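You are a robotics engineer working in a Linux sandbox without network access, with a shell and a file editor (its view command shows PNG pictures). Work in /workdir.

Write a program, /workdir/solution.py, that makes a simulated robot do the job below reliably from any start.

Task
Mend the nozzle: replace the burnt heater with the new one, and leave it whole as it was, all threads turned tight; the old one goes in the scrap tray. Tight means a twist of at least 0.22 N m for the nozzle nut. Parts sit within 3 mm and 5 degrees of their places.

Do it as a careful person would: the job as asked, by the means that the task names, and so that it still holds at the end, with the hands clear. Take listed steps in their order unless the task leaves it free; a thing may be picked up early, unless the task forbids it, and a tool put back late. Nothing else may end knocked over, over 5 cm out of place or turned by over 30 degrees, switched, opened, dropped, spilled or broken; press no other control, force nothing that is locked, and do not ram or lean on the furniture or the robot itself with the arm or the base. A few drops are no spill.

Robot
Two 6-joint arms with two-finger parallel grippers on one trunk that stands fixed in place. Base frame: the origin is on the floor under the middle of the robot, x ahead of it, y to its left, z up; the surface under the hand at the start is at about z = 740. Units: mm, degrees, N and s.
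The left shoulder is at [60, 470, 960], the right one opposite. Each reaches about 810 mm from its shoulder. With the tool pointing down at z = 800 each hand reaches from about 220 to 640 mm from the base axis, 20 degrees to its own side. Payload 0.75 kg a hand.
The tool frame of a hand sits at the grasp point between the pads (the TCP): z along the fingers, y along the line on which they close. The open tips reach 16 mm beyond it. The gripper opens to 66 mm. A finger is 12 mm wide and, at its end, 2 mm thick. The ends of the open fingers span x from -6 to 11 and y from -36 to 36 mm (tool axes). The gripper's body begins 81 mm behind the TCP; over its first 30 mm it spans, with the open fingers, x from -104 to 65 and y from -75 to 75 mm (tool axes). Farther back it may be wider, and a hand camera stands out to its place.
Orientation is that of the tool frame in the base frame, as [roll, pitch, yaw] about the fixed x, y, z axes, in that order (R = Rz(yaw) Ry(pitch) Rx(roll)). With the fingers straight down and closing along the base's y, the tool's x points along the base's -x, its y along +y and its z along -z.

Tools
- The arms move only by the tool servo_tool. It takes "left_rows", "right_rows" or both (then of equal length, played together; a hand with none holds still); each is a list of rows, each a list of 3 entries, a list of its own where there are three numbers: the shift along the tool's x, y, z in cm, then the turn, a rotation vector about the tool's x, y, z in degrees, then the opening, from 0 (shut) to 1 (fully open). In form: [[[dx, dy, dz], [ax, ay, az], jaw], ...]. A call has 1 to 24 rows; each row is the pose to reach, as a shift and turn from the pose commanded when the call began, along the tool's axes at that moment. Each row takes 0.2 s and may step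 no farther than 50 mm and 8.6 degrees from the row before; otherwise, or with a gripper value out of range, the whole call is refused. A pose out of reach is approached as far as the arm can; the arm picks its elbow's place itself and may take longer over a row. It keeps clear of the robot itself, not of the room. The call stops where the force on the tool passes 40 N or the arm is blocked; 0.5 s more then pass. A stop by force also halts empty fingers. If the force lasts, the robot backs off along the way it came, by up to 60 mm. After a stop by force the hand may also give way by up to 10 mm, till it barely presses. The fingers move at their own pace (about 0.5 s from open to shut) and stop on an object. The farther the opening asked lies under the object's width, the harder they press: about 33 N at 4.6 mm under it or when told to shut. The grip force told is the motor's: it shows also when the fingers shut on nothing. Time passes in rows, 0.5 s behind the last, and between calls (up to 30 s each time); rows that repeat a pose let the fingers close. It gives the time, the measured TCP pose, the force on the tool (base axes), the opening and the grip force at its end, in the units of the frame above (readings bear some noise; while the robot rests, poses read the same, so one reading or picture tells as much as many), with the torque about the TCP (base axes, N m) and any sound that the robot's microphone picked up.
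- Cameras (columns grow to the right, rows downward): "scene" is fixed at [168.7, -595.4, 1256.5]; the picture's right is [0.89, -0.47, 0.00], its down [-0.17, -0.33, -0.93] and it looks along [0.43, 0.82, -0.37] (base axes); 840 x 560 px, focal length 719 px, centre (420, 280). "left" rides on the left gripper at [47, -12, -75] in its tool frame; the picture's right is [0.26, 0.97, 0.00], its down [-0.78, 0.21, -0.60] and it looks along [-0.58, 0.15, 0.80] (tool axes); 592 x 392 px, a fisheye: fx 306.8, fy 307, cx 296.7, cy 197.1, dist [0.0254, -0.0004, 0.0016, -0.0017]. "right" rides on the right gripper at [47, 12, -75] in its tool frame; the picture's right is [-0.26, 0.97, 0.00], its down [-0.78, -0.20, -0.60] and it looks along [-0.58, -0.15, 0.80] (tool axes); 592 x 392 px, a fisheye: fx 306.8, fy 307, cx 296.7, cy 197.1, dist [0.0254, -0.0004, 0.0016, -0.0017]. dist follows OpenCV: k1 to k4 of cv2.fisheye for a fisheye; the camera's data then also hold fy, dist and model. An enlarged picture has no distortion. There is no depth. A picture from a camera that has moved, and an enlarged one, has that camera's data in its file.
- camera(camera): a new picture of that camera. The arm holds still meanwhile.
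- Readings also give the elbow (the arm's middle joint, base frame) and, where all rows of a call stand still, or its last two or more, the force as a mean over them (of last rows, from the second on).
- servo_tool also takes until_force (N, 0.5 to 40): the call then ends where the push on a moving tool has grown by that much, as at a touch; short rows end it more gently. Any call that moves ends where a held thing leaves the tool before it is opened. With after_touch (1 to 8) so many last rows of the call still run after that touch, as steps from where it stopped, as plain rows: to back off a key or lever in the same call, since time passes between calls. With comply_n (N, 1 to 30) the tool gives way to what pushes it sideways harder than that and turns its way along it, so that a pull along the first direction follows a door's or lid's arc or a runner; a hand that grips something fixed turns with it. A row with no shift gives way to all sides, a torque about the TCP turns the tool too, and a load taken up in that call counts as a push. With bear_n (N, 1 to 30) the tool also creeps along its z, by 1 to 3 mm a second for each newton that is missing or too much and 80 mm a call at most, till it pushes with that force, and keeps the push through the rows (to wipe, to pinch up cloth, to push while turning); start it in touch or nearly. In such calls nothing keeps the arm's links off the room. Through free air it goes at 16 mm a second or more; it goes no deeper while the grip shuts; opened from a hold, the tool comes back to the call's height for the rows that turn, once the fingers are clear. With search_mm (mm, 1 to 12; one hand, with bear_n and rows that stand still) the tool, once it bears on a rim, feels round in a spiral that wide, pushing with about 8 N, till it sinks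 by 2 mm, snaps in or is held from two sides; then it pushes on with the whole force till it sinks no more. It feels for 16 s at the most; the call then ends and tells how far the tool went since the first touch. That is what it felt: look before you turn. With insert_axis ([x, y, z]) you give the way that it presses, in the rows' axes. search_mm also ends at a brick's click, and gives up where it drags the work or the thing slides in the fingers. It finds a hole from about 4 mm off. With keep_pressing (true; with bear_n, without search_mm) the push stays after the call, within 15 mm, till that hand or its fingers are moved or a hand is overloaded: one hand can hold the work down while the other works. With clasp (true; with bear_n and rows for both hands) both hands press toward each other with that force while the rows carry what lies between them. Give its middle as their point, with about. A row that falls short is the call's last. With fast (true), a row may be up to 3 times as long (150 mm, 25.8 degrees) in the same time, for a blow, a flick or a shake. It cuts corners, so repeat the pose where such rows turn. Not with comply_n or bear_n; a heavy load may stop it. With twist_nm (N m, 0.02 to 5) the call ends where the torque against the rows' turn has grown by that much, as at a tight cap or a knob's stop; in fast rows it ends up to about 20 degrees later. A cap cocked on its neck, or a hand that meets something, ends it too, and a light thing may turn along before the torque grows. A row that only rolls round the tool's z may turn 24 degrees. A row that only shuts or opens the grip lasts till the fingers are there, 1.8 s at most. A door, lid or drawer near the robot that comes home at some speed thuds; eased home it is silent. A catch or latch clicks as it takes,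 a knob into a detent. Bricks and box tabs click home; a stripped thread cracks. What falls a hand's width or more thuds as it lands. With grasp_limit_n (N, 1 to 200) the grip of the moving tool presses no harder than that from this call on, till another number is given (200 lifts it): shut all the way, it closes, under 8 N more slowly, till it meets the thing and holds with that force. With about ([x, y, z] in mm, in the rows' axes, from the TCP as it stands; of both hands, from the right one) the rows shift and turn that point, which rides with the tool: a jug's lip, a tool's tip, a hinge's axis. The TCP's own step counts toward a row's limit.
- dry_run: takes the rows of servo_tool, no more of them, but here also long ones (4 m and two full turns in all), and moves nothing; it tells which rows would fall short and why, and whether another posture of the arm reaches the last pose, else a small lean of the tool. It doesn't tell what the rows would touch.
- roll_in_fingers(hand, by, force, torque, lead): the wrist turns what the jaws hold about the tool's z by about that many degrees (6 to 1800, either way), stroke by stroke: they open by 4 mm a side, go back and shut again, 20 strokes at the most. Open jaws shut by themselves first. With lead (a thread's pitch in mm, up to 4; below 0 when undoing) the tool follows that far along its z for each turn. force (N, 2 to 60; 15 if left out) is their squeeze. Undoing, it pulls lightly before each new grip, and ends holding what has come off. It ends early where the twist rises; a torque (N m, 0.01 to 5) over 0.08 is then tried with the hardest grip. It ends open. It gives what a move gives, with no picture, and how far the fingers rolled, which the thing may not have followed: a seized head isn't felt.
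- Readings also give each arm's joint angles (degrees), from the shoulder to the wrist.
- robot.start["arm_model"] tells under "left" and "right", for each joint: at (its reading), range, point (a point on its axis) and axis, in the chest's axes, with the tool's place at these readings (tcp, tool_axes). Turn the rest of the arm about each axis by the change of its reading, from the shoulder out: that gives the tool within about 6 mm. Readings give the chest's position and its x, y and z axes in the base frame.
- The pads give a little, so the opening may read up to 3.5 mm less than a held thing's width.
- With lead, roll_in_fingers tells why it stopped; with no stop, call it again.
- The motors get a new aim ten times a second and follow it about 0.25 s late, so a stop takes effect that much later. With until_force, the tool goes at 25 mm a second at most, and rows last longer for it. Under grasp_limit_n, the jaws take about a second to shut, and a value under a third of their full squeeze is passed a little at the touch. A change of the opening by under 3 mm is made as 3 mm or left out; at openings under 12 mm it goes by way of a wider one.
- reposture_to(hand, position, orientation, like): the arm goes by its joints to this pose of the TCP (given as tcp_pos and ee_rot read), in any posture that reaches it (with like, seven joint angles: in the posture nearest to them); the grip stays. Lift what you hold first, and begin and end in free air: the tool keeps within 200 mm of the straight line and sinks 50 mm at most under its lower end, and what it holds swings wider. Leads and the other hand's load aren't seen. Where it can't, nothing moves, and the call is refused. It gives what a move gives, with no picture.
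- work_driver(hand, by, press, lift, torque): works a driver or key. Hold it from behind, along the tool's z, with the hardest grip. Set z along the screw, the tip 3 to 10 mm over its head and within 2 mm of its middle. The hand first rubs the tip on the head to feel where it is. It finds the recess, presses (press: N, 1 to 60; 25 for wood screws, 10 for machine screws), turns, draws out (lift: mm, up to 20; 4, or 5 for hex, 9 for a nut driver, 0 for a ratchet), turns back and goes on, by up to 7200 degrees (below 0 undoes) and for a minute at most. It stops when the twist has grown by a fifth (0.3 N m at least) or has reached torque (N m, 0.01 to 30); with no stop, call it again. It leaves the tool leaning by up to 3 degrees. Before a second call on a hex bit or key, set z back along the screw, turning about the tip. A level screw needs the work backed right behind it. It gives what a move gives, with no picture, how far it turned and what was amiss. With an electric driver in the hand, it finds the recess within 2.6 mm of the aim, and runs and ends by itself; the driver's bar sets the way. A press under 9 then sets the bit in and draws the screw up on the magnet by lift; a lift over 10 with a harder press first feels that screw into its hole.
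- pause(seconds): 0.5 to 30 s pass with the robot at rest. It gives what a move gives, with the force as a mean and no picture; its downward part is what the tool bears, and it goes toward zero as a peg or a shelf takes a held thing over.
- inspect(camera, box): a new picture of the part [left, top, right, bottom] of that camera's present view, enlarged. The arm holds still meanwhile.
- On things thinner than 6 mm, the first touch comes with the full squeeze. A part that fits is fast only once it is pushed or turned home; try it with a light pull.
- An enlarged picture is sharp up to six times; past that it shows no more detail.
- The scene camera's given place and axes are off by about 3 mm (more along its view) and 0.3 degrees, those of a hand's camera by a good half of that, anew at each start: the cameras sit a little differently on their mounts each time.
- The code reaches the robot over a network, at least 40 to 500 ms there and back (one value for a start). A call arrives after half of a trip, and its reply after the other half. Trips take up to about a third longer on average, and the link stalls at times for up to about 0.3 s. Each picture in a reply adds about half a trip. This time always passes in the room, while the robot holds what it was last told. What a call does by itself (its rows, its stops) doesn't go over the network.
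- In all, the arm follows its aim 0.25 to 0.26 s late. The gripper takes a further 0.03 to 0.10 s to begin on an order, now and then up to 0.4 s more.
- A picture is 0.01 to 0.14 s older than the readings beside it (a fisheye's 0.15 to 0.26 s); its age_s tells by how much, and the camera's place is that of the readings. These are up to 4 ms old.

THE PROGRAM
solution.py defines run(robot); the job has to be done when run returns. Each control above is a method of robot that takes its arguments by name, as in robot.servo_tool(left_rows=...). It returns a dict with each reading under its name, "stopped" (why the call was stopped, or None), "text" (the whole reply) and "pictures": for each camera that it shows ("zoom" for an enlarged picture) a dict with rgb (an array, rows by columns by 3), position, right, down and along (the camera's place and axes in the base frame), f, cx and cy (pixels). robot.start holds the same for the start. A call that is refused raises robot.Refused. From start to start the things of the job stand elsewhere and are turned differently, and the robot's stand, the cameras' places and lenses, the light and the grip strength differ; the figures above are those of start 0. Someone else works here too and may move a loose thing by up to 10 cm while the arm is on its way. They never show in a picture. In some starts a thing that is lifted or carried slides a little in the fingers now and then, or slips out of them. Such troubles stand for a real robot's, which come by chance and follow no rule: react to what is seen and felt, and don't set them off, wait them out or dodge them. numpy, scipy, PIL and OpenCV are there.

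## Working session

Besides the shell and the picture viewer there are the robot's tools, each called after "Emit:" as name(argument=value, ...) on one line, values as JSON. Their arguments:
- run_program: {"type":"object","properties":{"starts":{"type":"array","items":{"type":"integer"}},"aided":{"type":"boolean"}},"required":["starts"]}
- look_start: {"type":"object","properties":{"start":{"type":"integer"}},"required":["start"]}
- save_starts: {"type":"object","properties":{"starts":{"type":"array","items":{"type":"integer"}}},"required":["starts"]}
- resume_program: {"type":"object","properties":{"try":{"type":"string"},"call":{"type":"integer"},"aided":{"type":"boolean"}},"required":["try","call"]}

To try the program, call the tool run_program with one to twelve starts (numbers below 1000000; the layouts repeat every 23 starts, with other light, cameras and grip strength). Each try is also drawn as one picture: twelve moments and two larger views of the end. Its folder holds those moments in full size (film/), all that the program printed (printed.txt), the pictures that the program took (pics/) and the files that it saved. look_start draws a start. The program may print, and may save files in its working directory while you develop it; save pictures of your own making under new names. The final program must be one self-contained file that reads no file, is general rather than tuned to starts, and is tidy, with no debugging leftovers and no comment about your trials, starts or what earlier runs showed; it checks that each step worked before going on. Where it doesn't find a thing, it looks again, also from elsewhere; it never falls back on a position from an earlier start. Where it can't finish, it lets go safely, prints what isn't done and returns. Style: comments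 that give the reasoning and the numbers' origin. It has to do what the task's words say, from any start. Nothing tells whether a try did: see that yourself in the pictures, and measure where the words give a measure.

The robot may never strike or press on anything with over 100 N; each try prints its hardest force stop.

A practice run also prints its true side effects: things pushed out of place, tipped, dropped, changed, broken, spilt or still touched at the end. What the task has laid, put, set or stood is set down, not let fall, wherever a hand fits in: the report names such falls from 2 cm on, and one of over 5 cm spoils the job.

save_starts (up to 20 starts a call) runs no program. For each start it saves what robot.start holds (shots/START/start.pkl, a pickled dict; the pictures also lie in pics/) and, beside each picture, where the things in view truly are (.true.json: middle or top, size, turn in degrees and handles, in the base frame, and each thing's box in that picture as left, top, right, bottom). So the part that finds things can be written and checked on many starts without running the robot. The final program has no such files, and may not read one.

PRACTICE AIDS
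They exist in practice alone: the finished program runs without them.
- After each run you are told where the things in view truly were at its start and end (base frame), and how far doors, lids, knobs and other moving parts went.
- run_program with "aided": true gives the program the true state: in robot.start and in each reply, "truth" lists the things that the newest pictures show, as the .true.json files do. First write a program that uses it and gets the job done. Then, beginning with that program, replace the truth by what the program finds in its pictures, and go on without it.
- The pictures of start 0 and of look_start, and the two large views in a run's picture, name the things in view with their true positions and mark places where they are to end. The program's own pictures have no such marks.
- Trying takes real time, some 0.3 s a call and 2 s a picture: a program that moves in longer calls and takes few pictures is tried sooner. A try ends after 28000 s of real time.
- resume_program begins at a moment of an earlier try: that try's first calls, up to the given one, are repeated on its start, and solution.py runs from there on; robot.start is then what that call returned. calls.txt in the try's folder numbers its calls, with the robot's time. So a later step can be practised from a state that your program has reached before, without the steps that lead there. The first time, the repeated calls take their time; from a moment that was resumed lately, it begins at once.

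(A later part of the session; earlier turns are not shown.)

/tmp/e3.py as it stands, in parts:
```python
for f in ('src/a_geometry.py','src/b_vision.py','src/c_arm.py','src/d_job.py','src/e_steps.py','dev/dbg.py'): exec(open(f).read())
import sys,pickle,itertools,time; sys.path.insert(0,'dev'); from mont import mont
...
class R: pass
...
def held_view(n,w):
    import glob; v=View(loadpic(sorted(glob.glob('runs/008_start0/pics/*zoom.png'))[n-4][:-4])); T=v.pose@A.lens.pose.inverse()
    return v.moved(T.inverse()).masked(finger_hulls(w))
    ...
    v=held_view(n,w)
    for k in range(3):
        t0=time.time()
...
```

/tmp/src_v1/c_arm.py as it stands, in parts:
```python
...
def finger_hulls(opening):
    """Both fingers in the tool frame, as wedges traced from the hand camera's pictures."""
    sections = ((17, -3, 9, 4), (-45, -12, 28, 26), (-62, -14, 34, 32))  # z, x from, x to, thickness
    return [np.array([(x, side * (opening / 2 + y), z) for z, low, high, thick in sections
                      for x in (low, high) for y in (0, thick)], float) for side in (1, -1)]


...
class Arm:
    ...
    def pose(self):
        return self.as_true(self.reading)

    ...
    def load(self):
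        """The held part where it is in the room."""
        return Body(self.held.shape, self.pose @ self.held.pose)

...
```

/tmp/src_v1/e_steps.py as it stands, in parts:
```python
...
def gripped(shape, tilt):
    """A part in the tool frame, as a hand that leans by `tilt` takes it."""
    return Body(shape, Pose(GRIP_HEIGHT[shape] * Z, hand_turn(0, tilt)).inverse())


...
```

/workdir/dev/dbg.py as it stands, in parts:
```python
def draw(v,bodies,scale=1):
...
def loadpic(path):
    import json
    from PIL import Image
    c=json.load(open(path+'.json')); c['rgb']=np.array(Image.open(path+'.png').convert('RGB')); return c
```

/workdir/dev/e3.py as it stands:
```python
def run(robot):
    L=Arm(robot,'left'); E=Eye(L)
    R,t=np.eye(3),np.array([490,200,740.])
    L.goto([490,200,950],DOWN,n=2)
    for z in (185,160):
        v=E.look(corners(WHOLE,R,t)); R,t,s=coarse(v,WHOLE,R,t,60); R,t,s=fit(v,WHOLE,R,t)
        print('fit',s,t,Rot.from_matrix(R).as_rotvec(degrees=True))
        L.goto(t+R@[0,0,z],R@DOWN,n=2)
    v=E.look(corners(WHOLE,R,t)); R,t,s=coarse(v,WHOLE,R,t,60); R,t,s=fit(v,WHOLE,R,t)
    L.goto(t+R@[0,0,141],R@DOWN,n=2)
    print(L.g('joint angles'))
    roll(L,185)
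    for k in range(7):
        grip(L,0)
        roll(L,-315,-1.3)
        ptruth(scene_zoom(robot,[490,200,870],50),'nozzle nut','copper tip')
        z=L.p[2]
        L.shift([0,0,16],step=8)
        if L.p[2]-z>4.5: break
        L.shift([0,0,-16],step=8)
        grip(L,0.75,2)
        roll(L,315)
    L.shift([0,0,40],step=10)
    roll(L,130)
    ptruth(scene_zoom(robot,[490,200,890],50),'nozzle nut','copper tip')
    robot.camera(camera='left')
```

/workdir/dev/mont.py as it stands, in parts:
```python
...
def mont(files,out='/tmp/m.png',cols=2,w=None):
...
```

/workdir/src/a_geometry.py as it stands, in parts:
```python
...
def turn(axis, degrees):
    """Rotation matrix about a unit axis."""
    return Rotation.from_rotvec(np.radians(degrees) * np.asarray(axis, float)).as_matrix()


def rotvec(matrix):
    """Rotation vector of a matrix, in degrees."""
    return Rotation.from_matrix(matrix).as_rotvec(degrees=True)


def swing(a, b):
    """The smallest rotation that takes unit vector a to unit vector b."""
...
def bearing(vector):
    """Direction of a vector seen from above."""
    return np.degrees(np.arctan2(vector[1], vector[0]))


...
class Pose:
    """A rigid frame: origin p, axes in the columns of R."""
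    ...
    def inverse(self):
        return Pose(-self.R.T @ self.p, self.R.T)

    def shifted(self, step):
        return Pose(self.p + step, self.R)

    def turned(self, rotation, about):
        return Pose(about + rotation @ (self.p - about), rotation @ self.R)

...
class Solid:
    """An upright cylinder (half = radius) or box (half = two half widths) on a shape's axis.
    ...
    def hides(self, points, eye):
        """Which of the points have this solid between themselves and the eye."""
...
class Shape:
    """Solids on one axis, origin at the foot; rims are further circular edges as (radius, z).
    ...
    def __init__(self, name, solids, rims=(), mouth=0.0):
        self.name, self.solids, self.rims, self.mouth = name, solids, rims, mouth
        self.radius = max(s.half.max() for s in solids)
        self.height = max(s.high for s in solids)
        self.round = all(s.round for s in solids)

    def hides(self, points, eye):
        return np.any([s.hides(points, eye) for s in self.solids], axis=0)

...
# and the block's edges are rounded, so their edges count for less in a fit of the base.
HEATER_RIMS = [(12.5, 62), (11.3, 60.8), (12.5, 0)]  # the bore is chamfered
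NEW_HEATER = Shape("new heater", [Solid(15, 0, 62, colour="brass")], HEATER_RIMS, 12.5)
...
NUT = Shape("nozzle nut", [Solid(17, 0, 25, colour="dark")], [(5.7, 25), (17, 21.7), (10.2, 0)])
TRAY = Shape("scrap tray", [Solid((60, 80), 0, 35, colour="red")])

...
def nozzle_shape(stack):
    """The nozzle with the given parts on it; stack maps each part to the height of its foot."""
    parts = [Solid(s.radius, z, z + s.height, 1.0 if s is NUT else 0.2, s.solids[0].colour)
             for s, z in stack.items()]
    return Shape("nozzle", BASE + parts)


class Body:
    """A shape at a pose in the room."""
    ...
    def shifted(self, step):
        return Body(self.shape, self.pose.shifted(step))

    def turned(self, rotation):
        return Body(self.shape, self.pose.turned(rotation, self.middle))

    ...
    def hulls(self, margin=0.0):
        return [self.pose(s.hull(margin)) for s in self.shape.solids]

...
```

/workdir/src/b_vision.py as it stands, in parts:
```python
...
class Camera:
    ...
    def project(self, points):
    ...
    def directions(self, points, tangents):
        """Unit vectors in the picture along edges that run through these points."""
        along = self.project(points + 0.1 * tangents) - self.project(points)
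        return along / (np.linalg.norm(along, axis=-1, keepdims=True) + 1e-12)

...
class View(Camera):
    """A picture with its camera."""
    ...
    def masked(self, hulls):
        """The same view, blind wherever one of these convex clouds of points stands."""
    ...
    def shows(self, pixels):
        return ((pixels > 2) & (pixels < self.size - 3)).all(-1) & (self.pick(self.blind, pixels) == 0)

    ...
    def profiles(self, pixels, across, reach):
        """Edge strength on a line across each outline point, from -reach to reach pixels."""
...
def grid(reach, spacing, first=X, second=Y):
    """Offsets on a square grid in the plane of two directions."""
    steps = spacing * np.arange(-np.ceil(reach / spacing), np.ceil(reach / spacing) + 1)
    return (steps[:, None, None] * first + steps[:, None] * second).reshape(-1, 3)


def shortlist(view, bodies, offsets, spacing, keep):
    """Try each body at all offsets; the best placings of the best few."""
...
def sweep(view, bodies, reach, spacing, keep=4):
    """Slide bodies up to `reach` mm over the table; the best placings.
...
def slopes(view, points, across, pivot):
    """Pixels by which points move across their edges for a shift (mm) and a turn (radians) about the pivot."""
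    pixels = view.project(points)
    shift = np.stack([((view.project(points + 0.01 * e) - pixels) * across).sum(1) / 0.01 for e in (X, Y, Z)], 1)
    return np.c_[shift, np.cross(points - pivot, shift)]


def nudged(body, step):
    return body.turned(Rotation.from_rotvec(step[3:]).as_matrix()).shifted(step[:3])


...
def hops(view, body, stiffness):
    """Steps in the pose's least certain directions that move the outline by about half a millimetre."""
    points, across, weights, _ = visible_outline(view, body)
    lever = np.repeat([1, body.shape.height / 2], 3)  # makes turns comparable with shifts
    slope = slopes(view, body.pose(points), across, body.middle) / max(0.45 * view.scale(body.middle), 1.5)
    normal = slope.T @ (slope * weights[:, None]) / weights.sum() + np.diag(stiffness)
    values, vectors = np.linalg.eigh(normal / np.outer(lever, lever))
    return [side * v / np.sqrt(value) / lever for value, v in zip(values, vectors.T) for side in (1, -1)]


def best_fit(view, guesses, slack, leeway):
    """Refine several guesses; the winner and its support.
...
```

View /tmp/m.png

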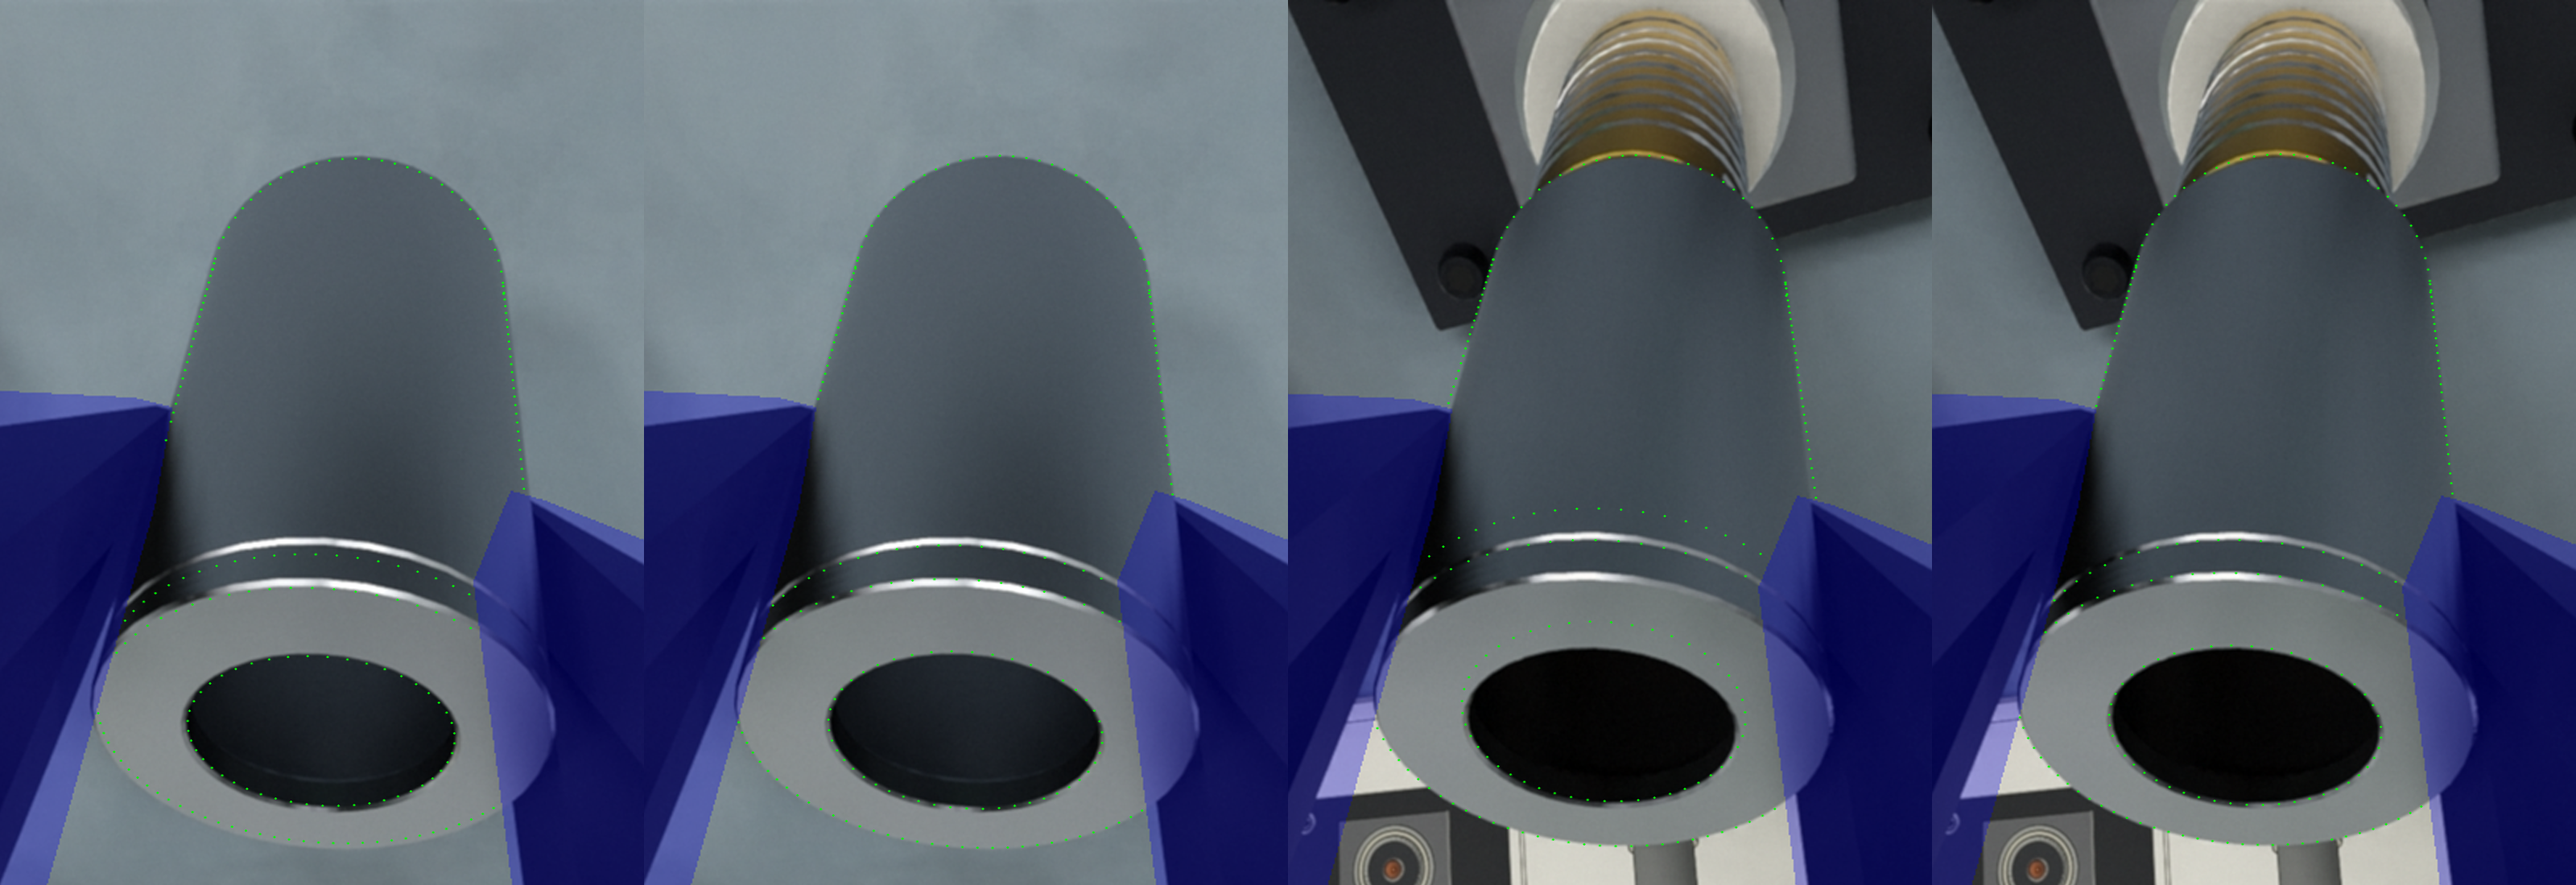

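```bash
cd /workdir && export OMP_NUM_THREADS=1 OPENBLAS_NUM_THREADS=1 && python3 - <<'EOF'
p='src/a_geometry.py'; s=open(p).read()
a=s.index('HEATER_RIMS ='); b=s.index('TRAY = Shape')
s=s[:a]+'''HEATER_RIMS = [(14.5, 62), (12.5, 62), (11.3, 60.8), (12.5, 0)]
NEW_HEATER = Shape("new heater", [Solid(15, 0.5, 61.5, colour="brass")], HEATER_RIMS, 12.5)
OLD_HEATER = Shape("burnt heater", [Solid(15, 0.5, 61.5, colour="dark")], HEATER_RIMS, 12.5)
COVER = Shape("cover tube", [Solid(19, 0.3, 66.7, colour="steel")],
              [(18.7, 67), (11.6, 67), (11.3, 66.7), (19, 63.7), (19, 64.2), (16, 0)], 11.6)
NUT = Shape("nozzle nut", [Solid(17, 0.3, 24.7, colour="dark")],
            [(16.7, 25), (5.8, 25), (5.5, 24.7), (17, 21.7), (17, 22.2), (10.2, 0)], 5.8)
'''+s[b:]
s=s.replace("self.height = max(s.high for s in solids)","self.height = max([s.high for s in solids] + [z for _, z in rims])")
open(p,'w').write(s)
p='src/b_vision.py'; s=open(p).read()
s=s.replace("return [side * v / np.sqrt(value) / lever for value, v in zip(values, vectors.T) for side in (1, -1)]",
"steps = (vectors / np.sqrt(values)).T / lever\n    return [size * step for step in steps for size in (0.6, -0.6, 2, -2)]")
s=s.replace("move the outline by about half a millimetre","move the outline by about 0.3 and 1 mm")
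open(p,'w').write(s)
EOF
sed -i 's/range(3):/range(5):/' /tmp/e3.py; python3 /tmp/e3.py | awk '{print}' | cut -c1-120
```

```text
new heater 21 0.631 [  4.94  -0.36 -12.58] [-12.87  -0.54] foot [15.41  0.08 33.24] 0.9
new heater 21 0.627 [  4.91  -0.36 -12.56] [-12.89  -0.54] foot [15.4   0.09 33.26] 0.8
new heater 21 0.63 [  4.93  -0.36 -12.58] [-12.88  -0.55] foot [15.41  0.08 33.24] 0.8
new heater 21 0.634 [  4.97  -0.37 -12.62] [-12.85  -0.54] foot [15.43  0.07 33.2 ] 0.8
new heater 21 0.625 [  4.93  -0.36 -12.58] [-12.88  -0.55] foot [15.41  0.08 33.24] 0.8
new heater 22 0.598 [  4.66  -0.26 -12.23] [-13.01  -0.64] foot [15.24  0.27 33.56] 0.5
new heater 22 0.61 [  4.65  -0.26 -12.22] [-13.    -0.65] foot [15.23  0.27 33.58] 0.8
new heater 22 0.612 [  4.66  -0.26 -12.23] [-12.99  -0.63] foot [15.23  0.25 33.57] 0.8
new heater 22 0.605 [  4.64  -0.26 -12.21] [-13.01  -0.63] foot [15.22  0.26 33.58] 0.8
new heater 22 0.612 [  4.66  -0.26 -12.23] [-12.99  -0.62] foot [15.23  0.25 33.57] 0.8
new heater 25 0.607 [  4.66  -0.31 -12.24] [-13.01  -0.47] foot [15.24  0.08 33.55] 0.8
new heater 25 0.603 [  4.69  -0.32 -12.28] [-13.    -0.49] foot [15.26  0.08 33.52] 0.8
new heater 25 0.604 [  4.67  -0.31 -12.26] [-13.01  -0.47] foot [15.25  0.08 33.53] 0.8
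new heater 25 0.6 [  4.65  -0.3  -12.24] [-13.04  -0.46] foot [15.25  0.07 33.55] 0.8
new heater 25 0.598 [  4.66  -0.3  -12.25] [-13.02  -0.46] foot [15.25  0.07 33.54] 0.8
burnt heater 17 0.656 [ 0.59 -0.19 -4.37] [-24.56  -0.29] foot [20.12  0.05 38.38] 0.9
burnt heater 17 0.648 [ 0.57 -0.19 -4.34] [-24.58  -0.28] foot [20.12  0.05 38.4 ] 0.6
burnt heater 17 0.643 [ 0.54 -0.18 -4.31] [-24.59  -0.28] foot [20.1   0.05 38.43] 0.6
burnt heater 17 0.641 [ 0.6  -0.19 -4.38] [-24.56  -0.28] foot [20.14  0.04 38.37] 0.6
burnt heater 17 0.645 [ 0.55 -0.18 -4.32] [-24.58  -0.28] foot [20.1   0.05 38.42] 0.5
burnt heater 18 0.639 [ 0.94 -0.11 -3.89] [-24.65  -0.11] foot [20.55 -0.02 38.83] 0.6
burnt heater 18 0.643 [ 0.93 -0.11 -3.88] [-24.66  -0.11] foot [20.54 -0.02 38.84] 0.6
burnt heater 18 0.643 [ 0.93 -0.11 -3.88] [-24.67  -0.11] foot [20.55 -0.03 38.83] 0.6
burnt heater 18 0.641 [ 0.94 -0.11 -3.88] [-24.65  -0.1 ] foot [20.54 -0.03 38.84] 0.6
burnt heater 18 0.634 [ 0.92 -0.12 -3.87] [-24.68  -0.11] foot [20.55 -0.02 38.84] 0.6
cover tube 13 0.586 [ 2.05 -0.2  -3.36] [-14.9   -0.14] foot [15.42 -0.08 46.89] 0.7
cover tube 13 0.575 [ 2.01 -0.19 -3.31] [-14.92  -0.14] foot [15.4  -0.07 46.93] 0.7
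cover tube 13 0.579 [ 2.06 -0.21 -3.37] [-14.9   -0.14] foot [15.43 -0.08 46.88] 0.7
cover tube 13 0.578 [ 2.03 -0.2  -3.34] [-14.91  -0.14] foot [15.41 -0.07 46.91] 0.7
cover tube 13 0.584 [ 2.07 -0.21 -3.38] [-14.9   -0.14] foot [15.44 -0.08 46.87] 0.7
cover tube 14 0.567 [ 2.   -0.13 -3.27] [-14.88  -0.17] foot [15.35  0.02 46.99] 0.7
cover tube 14 0.575 [ 2.   -0.13 -3.27] [-14.88  -0.17] foot [15.35  0.02 46.99] 0.7
cover tube 14 0.566 [ 2.   -0.13 -3.27] [-14.88  -0.18] foot [15.35  0.03 46.98] 0.7
cover tube 14 0.567 [ 2.   -0.14 -3.27] [-14.88  -0.18] foot [15.35  0.03 46.98] 0.7
cover tube 14 0.568 [ 2.   -0.14 -3.27] [-14.88  -0.18] foot [15.35  0.03 46.98] 0.7
cover tube 30 0.596 [ 1.48 -0.14 -0.89] [-14.81  -0.22] foot [14.77  0.06 49.38] 0.8
cover tube 30 0.59 [ 1.46 -0.13 -0.88] [-14.82  -0.21] foot [14.76  0.06 49.39] 0.7
cover tube 30 0.588 [ 1.47 -0.14 -0.89] [-14.82  -0.22] foot [14.77  0.06 49.38] 0.7
cover tube 30 0.599 [ 1.48 -0.13 -0.89] [-14.81  -0.21] foot [14.77  0.06 49.38] 0.7
cover tube 30 0.587 [ 1.47 -0.13 -0.88] [-14.82  -0.21] foot [14.77  0.06 49.39] 0.7
cover tube 31 0.539 [ 1.18 -0.02 -0.51] [-15.11  -0.13] foot [14.73  0.09 49.69] 1.4
cover tube 31 0.57 [ 1.39 -0.09 -0.77] [-15.01  -0.17] foot [14.86  0.06 49.45] 1.8
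cover tube 31 0.569 [ 1.4  -0.09 -0.78] [-15.01  -0.17] foot [14.87  0.06 49.44] 1.8
cover tube 31 0.549 [ 1.34 -0.07 -0.71] [-15.05  -0.15] foot [14.84  0.07 49.5 ] 1.1
cover tube 31 0.607 [ 1.52 -0.17 -0.91] [-14.91  -0.24] foot [14.9   0.05 49.34] 0.7
cover tube 34 0.574 [ 1.46 -0.16 -0.85] [-14.91  -0.16] foot [14.85 -0.01 49.4 ] 0.7
cover tube 34 0.574 [ 1.51 -0.18 -0.9 ] [-14.9   -0.17] foot [14.88 -0.02 49.35] 0.7
cover tube 34 0.575 [ 1.51 -0.17 -0.9 ] [-14.9   -0.17] foot [14.89 -0.02 49.35] 0.7
cover tube 34 0.58 [ 1.52 -0.17 -0.91] [-14.9   -0.15] foot [14.89 -0.03 49.34] 1.1
cover tube 34 0.576 [ 1.51 -0.17 -0.9 ] [-14.9   -0.17] foot [14.89 -0.02 49.35] 0.7
nozzle nut 9 0.682 [ 0.93 -0.02 -1.36] [-13.74  -0.29] foot [ 5.92  0.08 19.04] 0.6
nozzle nut 9 0.684 [ 0.92 -0.02 -1.35] [-13.74  -0.28] foot [ 5.91  0.08 19.05] 0.6
nozzle nut 9 0.683 [ 0.93 -0.03 -1.36] [-13.75  -0.3 ] foot [ 5.92  0.08 19.03] 0.6
nozzle nut 9 0.682 [ 0.94 -0.03 -1.37] [-13.73  -0.3 ] foot [ 5.92  0.08 19.03] 0.6
nozzle nut 9 0.681 [ 0.93 -0.02 -1.37] [-13.74  -0.29] foot [ 5.92  0.08 19.03] 0.6
nozzle nut 10 0.713 [ 0.97 -0.03 -1.42] [-13.69  -0.07] foot [ 5.94 -0.   18.98] 0.5
nozzle nut 10 0.71 [ 0.97 -0.03 -1.41] [-13.68  -0.06] foot [ 5.94 -0.   18.99] 0.5
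nozzle nut 10 0.713 [ 0.98 -0.03 -1.42] [-13.67  -0.06] foot [ 5.94 -0.01 18.98] 0.5
nozzle nut 10 0.711 [ 0.98 -0.03 -1.42] [-13.67  -0.06] foot [ 5.94 -0.01 18.98] 0.5
nozzle nut 10 0.713 [ 0.97 -0.03 -1.42] [-13.69  -0.07] foot [ 5.94 -0.   18.98] 0.5
nozzle nut 39 0.681 [ 2.77 -0.04 -1.65] [-15.16  -0.12] foot [ 8.26  0.   18.62] 0.5
nozzle nut 39 0.682 [ 2.76 -0.04 -1.65] [-15.17  -0.12] foot [ 8.26  0.   18.62] 0.5
nozzle nut 39 0.682 [ 2.77 -0.04 -1.66] [-15.16  -0.11] foot [ 8.26  0.   18.61] 0.5
nozzle nut 39 0.683 [ 2.77 -0.04 -1.66] [-15.16  -0.12] foot [ 8.26  0.   18.61] 0.5
nozzle nut 39 0.683 [ 2.77 -0.04 -1.66] [-15.16  -0.12] foot [ 8.26  0.   18.61] 0.6
nozzle nut 40 0.688 [ 2.75 -0.02 -1.55] [-15.31  -0.19] foot [ 8.29  0.04 18.7 ] 0.6
nozzle nut 40 0.698 [ 2.76 -0.03 -1.57] [-15.29  -0.2 ] foot [ 8.3   0.05 18.69] 0.6
nozzle nut 40 0.685 [ 2.75 -0.03 -1.56] [-15.31  -0.18] foot [ 8.3   0.04 18.69] 0.6
nozzle nut 40 0.687 [ 2.75 -0.02 -1.55] [-15.31  -0.18] foot [ 8.29  0.04 18.7 ] 0.6
nozzle nut 40 0.688 [ 2.75 -0.02 -1.55] [-15.31  -0.19] foot [ 8.29  0.04 18.7 ] 0.6
nozzle nut 43 0.669 [ 2.78 -0.02 -1.64] [-15.32  -0.33] foot [ 8.33  0.1  18.62] 0.6
nozzle nut 43 0.675 [ 2.78 -0.02 -1.64] [-15.31  -0.33] foot [ 8.33  0.1  18.61] 0.5
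nozzle nut 43 0.672 [ 2.79 -0.01 -1.66] [-15.31  -0.36] foot [ 8.33  0.12 18.6 ] 0.6
nozzle nut 43 0.672 [ 2.78 -0.02 -1.64] [-15.32  -0.33] foot [ 8.33  0.1  18.61] 0.6
nozzle nut 43 0.673 [ 2.79 -0.02 -1.66] [-15.31  -0.35] foot [ 8.33  0.11 18.6 ] 0.5
```

```bash
cd /workdir && export OMP_NUM_THREADS=1 OPENBLAS_NUM_THREADS=1 && cat > /tmp/e5.py <<'EOF'
exec(open('/tmp/e3.py').read().split('ims=[]')[0])
import glob
F=sorted(glob.glob('runs/008_start0/pics/*zoom.png'))
def zv(n,w=66):
    v=View(loadpic(F[n-4][:-4])); T=v.pose@A.lens.pose.inverse()
    return v.masked([T(h) for h in finger_hulls(w)])
ims=[]
def fitbase(v,stack):
    g=Body(nozzle_shape(stack),Pose([492,200,739],turn(Z,3)))
    t0=time.time()
    gs=sweep(v,[g.shifted(z*Z).turned(turn(Z,a)) for z in (-7,0,7) for a in (-2,0,2)],30,3,3)
    b,s=best_fit(v,gs,3,(20.,8.)); return b,s,time.time()-t0
for n,stack,S,z,m in ((6,{COVER:52,NUT:119},NUT,119,6),(7,{COVER:52,NUT:119},NUT,119,7),(8,{COVER:52,NUT:125},NUT,125,8),(12,{COVER:52},COVER,52,12),(16,{OLD_HEATER:52},OLD_HEATER,52,16),(27,{NEW_HEATER:52},NEW_HEATER,52,27),(27,{NEW_HEATER:52},NEW_HEATER,52,28)):
    b,s,t=fitbase(zv(n),stack)
    v=zv(m); g=Body(S,b.pose@Pose(z*Z))
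    p,ps=best_fit(v,[g.shifted(k*Z) for k in (-2,0,2)],1.5,(5.,1.))
    rel=b.pose.inverse()@p.pose; w=turn(Z,35)
    print(n,m,S.name,'base',round(s,2),b.pose.p,rotvec(b.pose.R),round(t,1),'part',round(ps,2),'foot',w@rel.p,'top',w@rel(S.height*Z))
    ims.append(draw(v,[b,p],1.3))
mont(ims,cols=4,w=640)
EOF
python3 /tmp/e5.py
```

```text
6 6 nozzle nut base 0.71 [488.78 197.36 738.78] [-0.96  0.52  2.89] 1.6 part 0.59 foot [ -0.93  -0.35 121.1 ] top [ -0.94  -0.45 146.1 ]
7 7 nozzle nut base 0.69 [488.95 198.38 739.08] [-0.88  0.52  2.99] 1.9 part 0.63 foot [ -0.9   -0.27 120.49] top [ -0.97  -0.25 145.49]
8 8 nozzle nut base 0.66 [488.65 195.82 738.67] [-1.4   0.59  3.06] 1.7 part 0.66 foot [ -0.93  -0.19 126.87] top [ -0.91  -0.19 151.87]
12 12 cover tube base 0.71 [488.9  198.05 738.82] [-1.35  0.57  3.15] 1.5 part 0.6 foot [-1.09 -0.28 54.94] top [ -1.55  -0.36 121.94]
16 16 burnt heater base 0.7 [489.33 198.77 739.19] [-1.55  0.83  3.26] 1.5 part 0.57 foot [-1.61 -0.29 54.86] top [ -2.17  -0.45 116.86]
27 27 new heater base 0.67 [489.14 197.39 739.02] [-1.37  0.61  3.19] 1.5 part 0.46 foot [-1.29 -0.39 56.38] top [ -1.88  -0.65 118.38]
27 28 new heater base 0.67 [489.14 197.39 739.02] [-1.37  0.61  3.19] 1.5 part 0.45 foot [ 0.95 -0.77 55.56] top [ -1.26  -0.51 117.52]
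```

View /tmp/m.png

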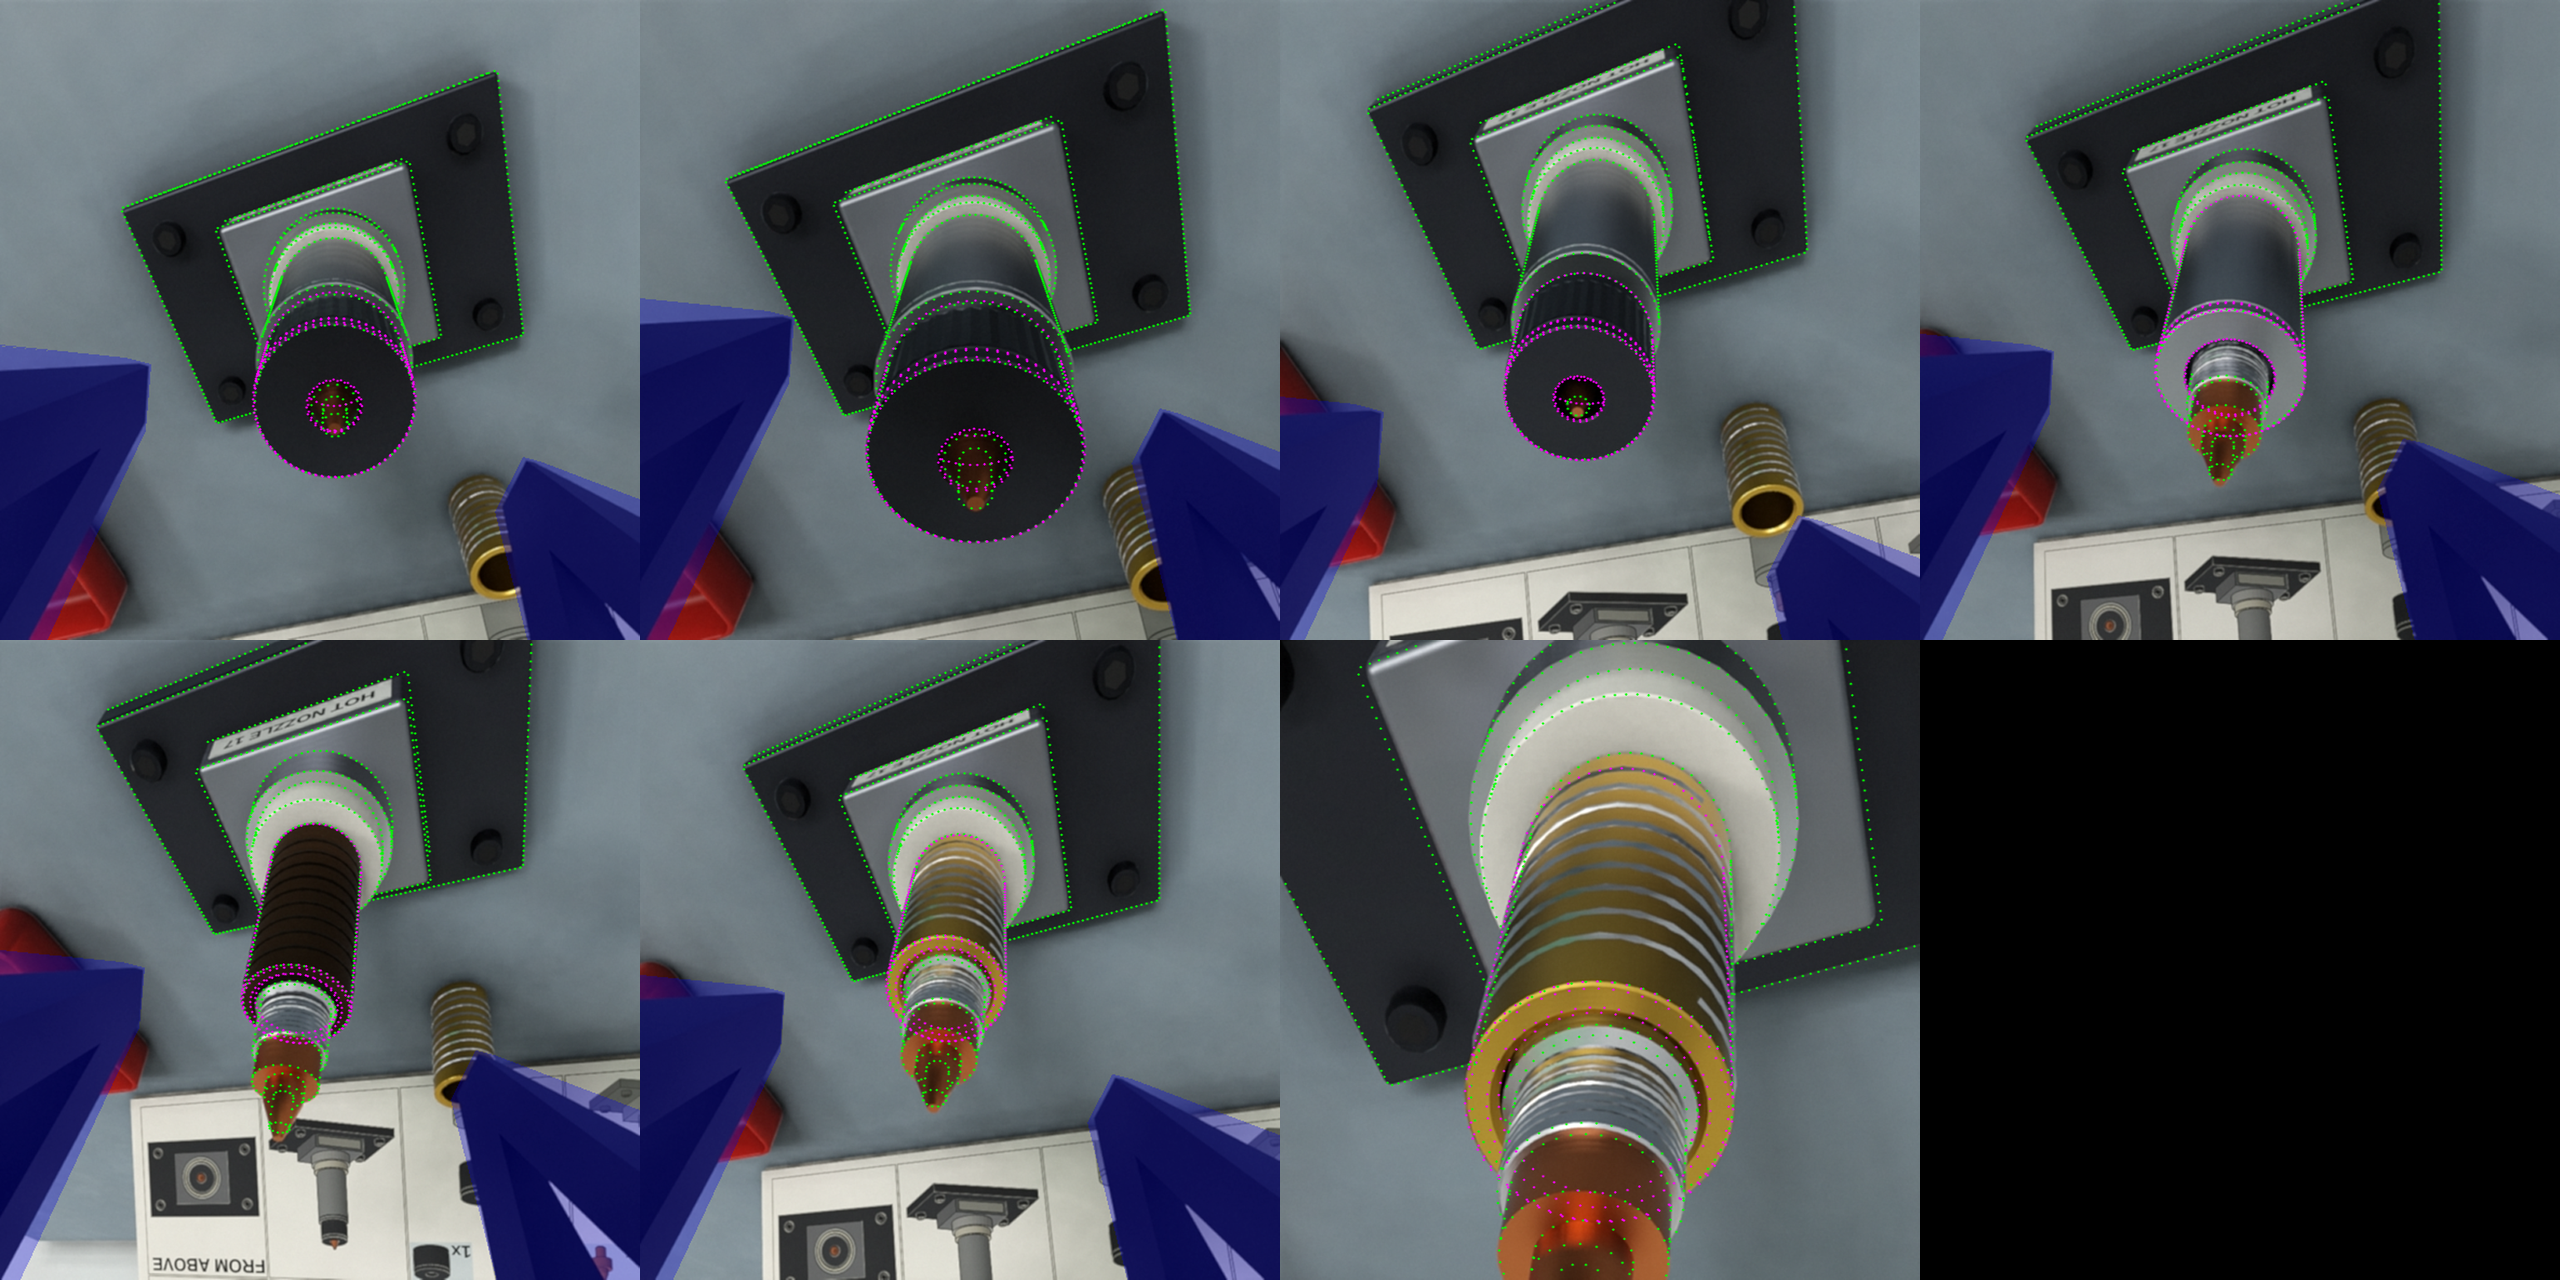

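```bash
cd /workdir && export OMP_NUM_THREADS=1 OPENBLAS_NUM_THREADS=1 && cat > dev/bundle.py <<'EOF'
exec(open('/tmp/e3.py').read().split('ims=[]')[0])
import glob
F=sorted(glob.glob('runs/008_start0/pics/*zoom.png'))
def zv(n,w=66):
    v=View(loadpic(F[n-4][:-4])); T=v.pose@A.lens.pose.inverse()
    return v.masked([T(h) for h in finger_hulls(w)]),T
P=dict(px=45,py=70,pz=11.5,bx=30,by=35,bz=29,r25=25,z25=41.7,ring=22,ringtop=21.7,post=11,collar=8.5,zcol=140.5,
       cov=19,covtop=18.7,covhole=11.6,nut=17,nuttop=16.7,nuthole=5.8,heat=15.1,heattop=14.5,heathole=12.5,heatfoot=15)
K=list(P)
def circ(r,z,n=90):
    a=np.linspace(0,2*np.pi,n,endpoint=False); return np.c_[r*np.cos(a),r*np.sin(a),np.full(n,z)],np.c_[-np.sin(a),np.cos(a),0*a]
def lin(a,b,n):
    a,b=np.array(a,float),np.array(b,float); return a+np.outer((np.arange(n)+.5)/n,b-a),np.tile((b-a)/np.linalg.norm(b-a),(n,1))
def rect(x,y,z,n):
    c=[(x,y,z),(-x,y,z),(-x,-y,z),(x,-y,z)]; return [lin(c[i],c[(i+1)%4],n) for i in range(4)]
def sides(r,z0,z1,eye,n=40):
    o=[]
    for s in (1,-1):
        f=r*turn(Z,bearing(eye)+s*np.degrees(np.arccos(min(r/np.hypot(*eye[:2]),1))))@X; o.append(lin(f+z0*Z,f+z1*Z,n))
    return o
def far(c,eye):
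    k=(c[0][:,:2]@EYE0[:2])<0; return c[0][k],c[1][k]
def model(p,parts,eye,base=True):
    E=[]
    if base:
        E+=[('plate',e) for e in rect(p['px'],p['py'],p['pz'],60)]+[('plate0',e) for e in rect(p['px'],p['py'],0.5,40)]+[('block',e) for e in rect(p['bx'],p['by'],p['bz'],30)]
        E+=[('r25',circ(p['r25'],p['z25'],60)),('ringtop',circ(p['ringtop'],52))]+[('ring',e) for e in sides(p['ring'],42.5,51.5,eye,10)]
        E+=[('post',e) for e in sides(p['post'],53,115,eye)]+[('collar',circ(p['collar'],p['zcol'],50))]
    for S,z in parts.items():
        if S is COVER: E+=[('cov',e) for e in sides(p['cov'],z+1,z+63,eye)]+[('covfoot',circ(p['cov'],z+.3)),('covtop',far(circ(p['covtop'],z+67),eye)),('covhole',circ(p['covhole'],z+67,60))]
        elif S is NUT: E+=[('nut',e) for e in sides(p['nut'],z+1,z+24,eye,15)]+[('nutfoot',circ(p['nut'],z+.3)),('nuttop',circ(p['nuttop'],z+25)),('nuthole',circ(p['nuthole'],z+25,40))]
        else: E+=[('heat',e) for e in sides(p['heat'],z+1,z+61,eye)]+[('heatfoot',circ(p['heatfoot'],z+.5)),('heattop',circ(p['heattop'],z+62)),('heathole',circ(p['heathole'],z+62,60))]
    return np.concatenate([e[0] for _,e in E]),np.concatenate([e[1] for _,e in E]),np.concatenate([[n]*len(e[0]) for n,e in E])
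items=[]
for n,stack in ((4,{COVER:52,NUT:119}),(5,{COVER:52,NUT:119}),(6,{COVER:52,NUT:119}),(7,{COVER:52,NUT:119}),(12,{COVER:52}),(16,{OLD_HEATER:52}),(27,{NEW_HEATER:52}),(28,{NEW_HEATER:52}),(24,{}),(26,{})):
    v,T=zv(n,66 if stack else 29.7)
    if not stack:
        h=Body(NEW_HEATER,Pose([15.25,.1,33.55],swing(gripped(NEW_HEATER,15).pose.axis,np.array([-.225,-.008,-.974]))@gripped(NEW_HEATER,15).pose.R)); v=v.masked([T(x) for x in h.hulls(1.5)])
    g=Body(nozzle_shape(stack),Pose([490,198,739],turn(Z,3)))
    if n==28: b=items[-1]['body']
    else: b,s=best_fit(v,sweep(v,[g.shifted(z*Z).turned(turn(Z,a)) for z in (-7,0,7) for a in (-2,0,2)],20,3,3),3,(20.,8.))
    items.append(dict(n=n,v=v,parts=stack,base=True,body=b))
for S,w,t,ns in ((NEW_HEATER,29.7,15,(21,25)),(OLD_HEATER,29.7,25,(17,18)),(COVER,37.7,15,(13,14,30,34)),(NUT,33.2,15,(9,10,39,40))):
  for n in ns:
    v=held_view(n,w); load=gripped(S,t)
    swung=[Body(load.shape,load.pose.turned(turn(Y,a),np.zeros(3))) for a in range(-12,13,3)]
    b,s=best_fit(v,[load]+shortlist(v,swung,grid(15,1.0,X,Z),1.0,4),1.2,(5.,5.))
    items.append(dict(n=n,v=v,parts={S:0},base=False,body=b))
for it in items: it['start']=it['body']
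for it_ in range(14):
    blur=[2.5,2.5,2,2,1.5,1.5][it_] if it_<6 else 1.3
    N=len(K)+6*len(items); H=np.zeros((N,N)); g=np.zeros(N); stats={}
    for i,it in enumerate(items):
        v,b=it['v'],it['body']; eye=EYE0=b.pose.inverse()(v.pose.p)
        p,t,names=model(P,it['parts'],eye,it['base'])
        tow=eye-p; tow/=np.linalg.norm(tow,axis=1,keepdims=True)
        ok=~b.shape.hides(p+tow*1.2,eye)&v.shows(v.project(b.pose(p)))
        w=b.pose(p[ok]); al=v.directions(w,t[ok]@b.pose.R.T); ac=np.c_[al[:,1],-al[:,0]]; px=v.project(w)
        reach=8; pr=v.profiles(px,ac,reach); a,bb,c=pr[:,:-2],pr[:,1:-1],pr[:,2:]
        peak=(bb>a)&(bb>=c)&(bb>0.012); where=np.arange(1-reach,reach)+np.where(peak,(a-c)/np.minimum(a-2*bb+c,-1e-9)/2,0)
        pull=np.where(peak,bb/(bb+.04),0)*np.exp(-.5*(where/blur)**2); gap=where[np.arange(len(px)),pull.argmax(1)]; m=pull.max(1)
        J=np.zeros((len(px),N)); J[:,len(K)+6*i:len(K)+6*i+6]=slopes(v,w,ac,b.middle)
        for j,k in enumerate(K):
            q=dict(P); q[k]+=.01; J[:,j]=((v.project(b.pose(model(q,it['parts'],eye,it['base'])[0][ok]))-px)*ac).sum(1)/.01
        H+=J.T@(J*m[:,None]); g+=J.T@(m*gap)
        for nm in set(names[ok]): stats.setdefault(nm,[]).extend(m[names[ok]==nm])
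    H+=np.diag(np.r_[np.full(len(K),1.),np.tile([.01]*3+[10]*3,len(items))])
    d=np.linalg.solve(H,g)
    for j,k in enumerate(K): P[k]+=d[j]
    for i,it in enumerate(items): it['body']=nudged(it['body'],d[len(K)+6*i:len(K)+6*i+6])
    if it_ in (0,5,13): print({k:round(float(x),2) for k,x in P.items()})
print({str(k):round(float(np.mean(x)),2) for k,x in stats.items()})
for it in items: print(it['n'],it['body'].shape.name,it['body'].pose.p,it['body'].pose.p-it['start'].pose.p,rotvec(it['body'].pose.R@it['start'].pose.R.T))
EOF
python3 dev/bundle.py
```

```text
{'px': 44.85, 'py': 69.95, 'pz': 11.58, 'bx': 29.85, 'by': 34.07, 'bz': 29.5, 'r25': 25.09, 'z25': 41.86, 'ring': 22.13, 'ringtop': 21.89, 'post': 11.04, 'collar': 8.59, 'zcol': 140.1, 'cov': 19.11, 'covtop': 18.96, 'covhole': 11.32, 'nut': 17.09, 'nuttop': 16.9, 'nuthole': 5.85, 'heat': 15.16, 'heattop': 14.87, 'heathole': 12.33, 'heatfoot': 15.05}
{'px': 44.63, 'py': 69.69, 'pz': 11.42, 'bx': 29.49, 'by': 33.86, 'bz': 29.46, 'r25': 25.0, 'z25': 41.95, 'ring': 22.04, 'ringtop': 22.17, 'post': 11.0, 'collar': 8.53, 'zcol': 139.75, 'cov': 19.07, 'covtop': 19.11, 'covhole': 11.18, 'nut': 17.13, 'nuttop': 16.76, 'nuthole': 5.84, 'heat': 15.22, 'heattop': 14.95, 'heathole': 12.32, 'heatfoot': 15.06}
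{'px': 44.62, 'py': 69.68, 'pz': 11.44, 'bx': 29.5, 'by': 33.87, 'bz': 29.45, 'r25': 25.0, 'z25': 41.94, 'ring': 22.06, 'ringtop': 22.18, 'post': 11.01, 'collar': 8.52, 'zcol': 139.7, 'cov': 19.08, 'covtop': 19.15, 'covhole': 11.19, 'nut': 17.13, 'nuttop': 16.76, 'nuthole': 5.84, 'heat': 15.25, 'heattop': 14.91, 'heathole': 12.31, 'heatfoot': 15.06}
{'r25': 0.75, 'plate': 0.84, 'block': 0.85, 'ring': 0.72, 'covfoot': 0.75, 'covtop': 0.65, 'nuttop': 0.77, 'nuthole': 0.71, 'nutfoot': 0.69, 'cov': 0.73, 'nut': 0.68, 'ringtop': 0.62, 'plate0': 0.87, 'collar': 0.68, 'covhole': 0.83, 'heat': 0.65, 'heathole': 0.75, 'post': 0.76, 'heatfoot': 0.78, 'heattop': 0.7}
4 nozzle [489.47 199.52 741.31] [-0.79  0.26  1.74] [-0.18 -0.27 -0.08]
5 nozzle [489.74 199.11 740.89] [-0.82  0.26  1.61] [-0.16 -0.17 -0.08]
6 nozzle [488.68 197.45 740.43] [-0.1   0.09  1.65] [-0.01 -0.21  0.02]
7 nozzle [488.79 198.47 740.35] [-0.16  0.09  1.28] [-0.07 -0.22  0.01]
12 nozzle [488.47 198.25 740.65] [-0.43  0.2   1.83] [-0.05 -0.25 -0.02]
16 nozzle [488.64 199.04 740.84] [-0.69  0.26  1.65] [-0.06 -0.13 -0.09]
27 nozzle [488.75 197.6  740.81] [-0.39  0.2   1.79] [ 0.02 -0.06 -0.06]
28 nozzle [488.65 197.63 740.86] [-0.49  0.24  1.84] [ 0.02 -0.07 -0.11]
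24 nozzle [487.9  195.91 740.49] [-0.18  0.15  1.8 ] [ 0.03 -0.07 -0.16]
26 nozzle [488.21 196.62 740.02] [-0.24  0.13  1.67] [-0.   -0.1  -0.17]
21 new heater [15.08  0.23 34.01] [-0.3   0.15  0.74] [0.57 0.32 2.47]
25 new heater [15.12  0.12 34.01] [-0.13  0.04  0.46] [-0.11  0.24 -0.63]
17 burnt heater [20.04  0.13 38.74] [-0.06  0.08  0.33] [-0.48  0.09 -1.19]
18 burnt heater [20.44  0.03 39.19] [-0.07  0.05  0.29] [ 0.29 -0.02  0.5 ]
13 cover tube [15.23 -0.01 47.48] [-0.17  0.06  0.56] [-0.42 -0.04 -1.8 ]
14 cover tube [15.21  0.06 47.48] [-0.14  0.04  0.49] [ 0.1  -0.06  0.22]
30 cover tube [14.62  0.1  49.9 ] [-0.15  0.04  0.51] [ 0.19 -0.07  0.57]
34 cover tube [14.73  0.01 49.91] [-0.12  0.02  0.52] [-0.52 -0.02 -2.33]
9 nozzle nut [ 5.69  0.12 19.4 ] [-0.23  0.04  0.36] [0.76 0.2  2.8 ]
10 nozzle nut [ 5.71  0.05 19.33] [-0.23  0.06  0.34] [-0.74  0.17 -3.01]
39 nozzle nut [ 8.05  0.08 18.96] [-0.21  0.08  0.34] [-0.98  0.17 -3.5 ]
40 nozzle nut [ 8.08  0.07 19.03] [-0.21  0.02  0.33] [0.26 0.16 0.73]
```

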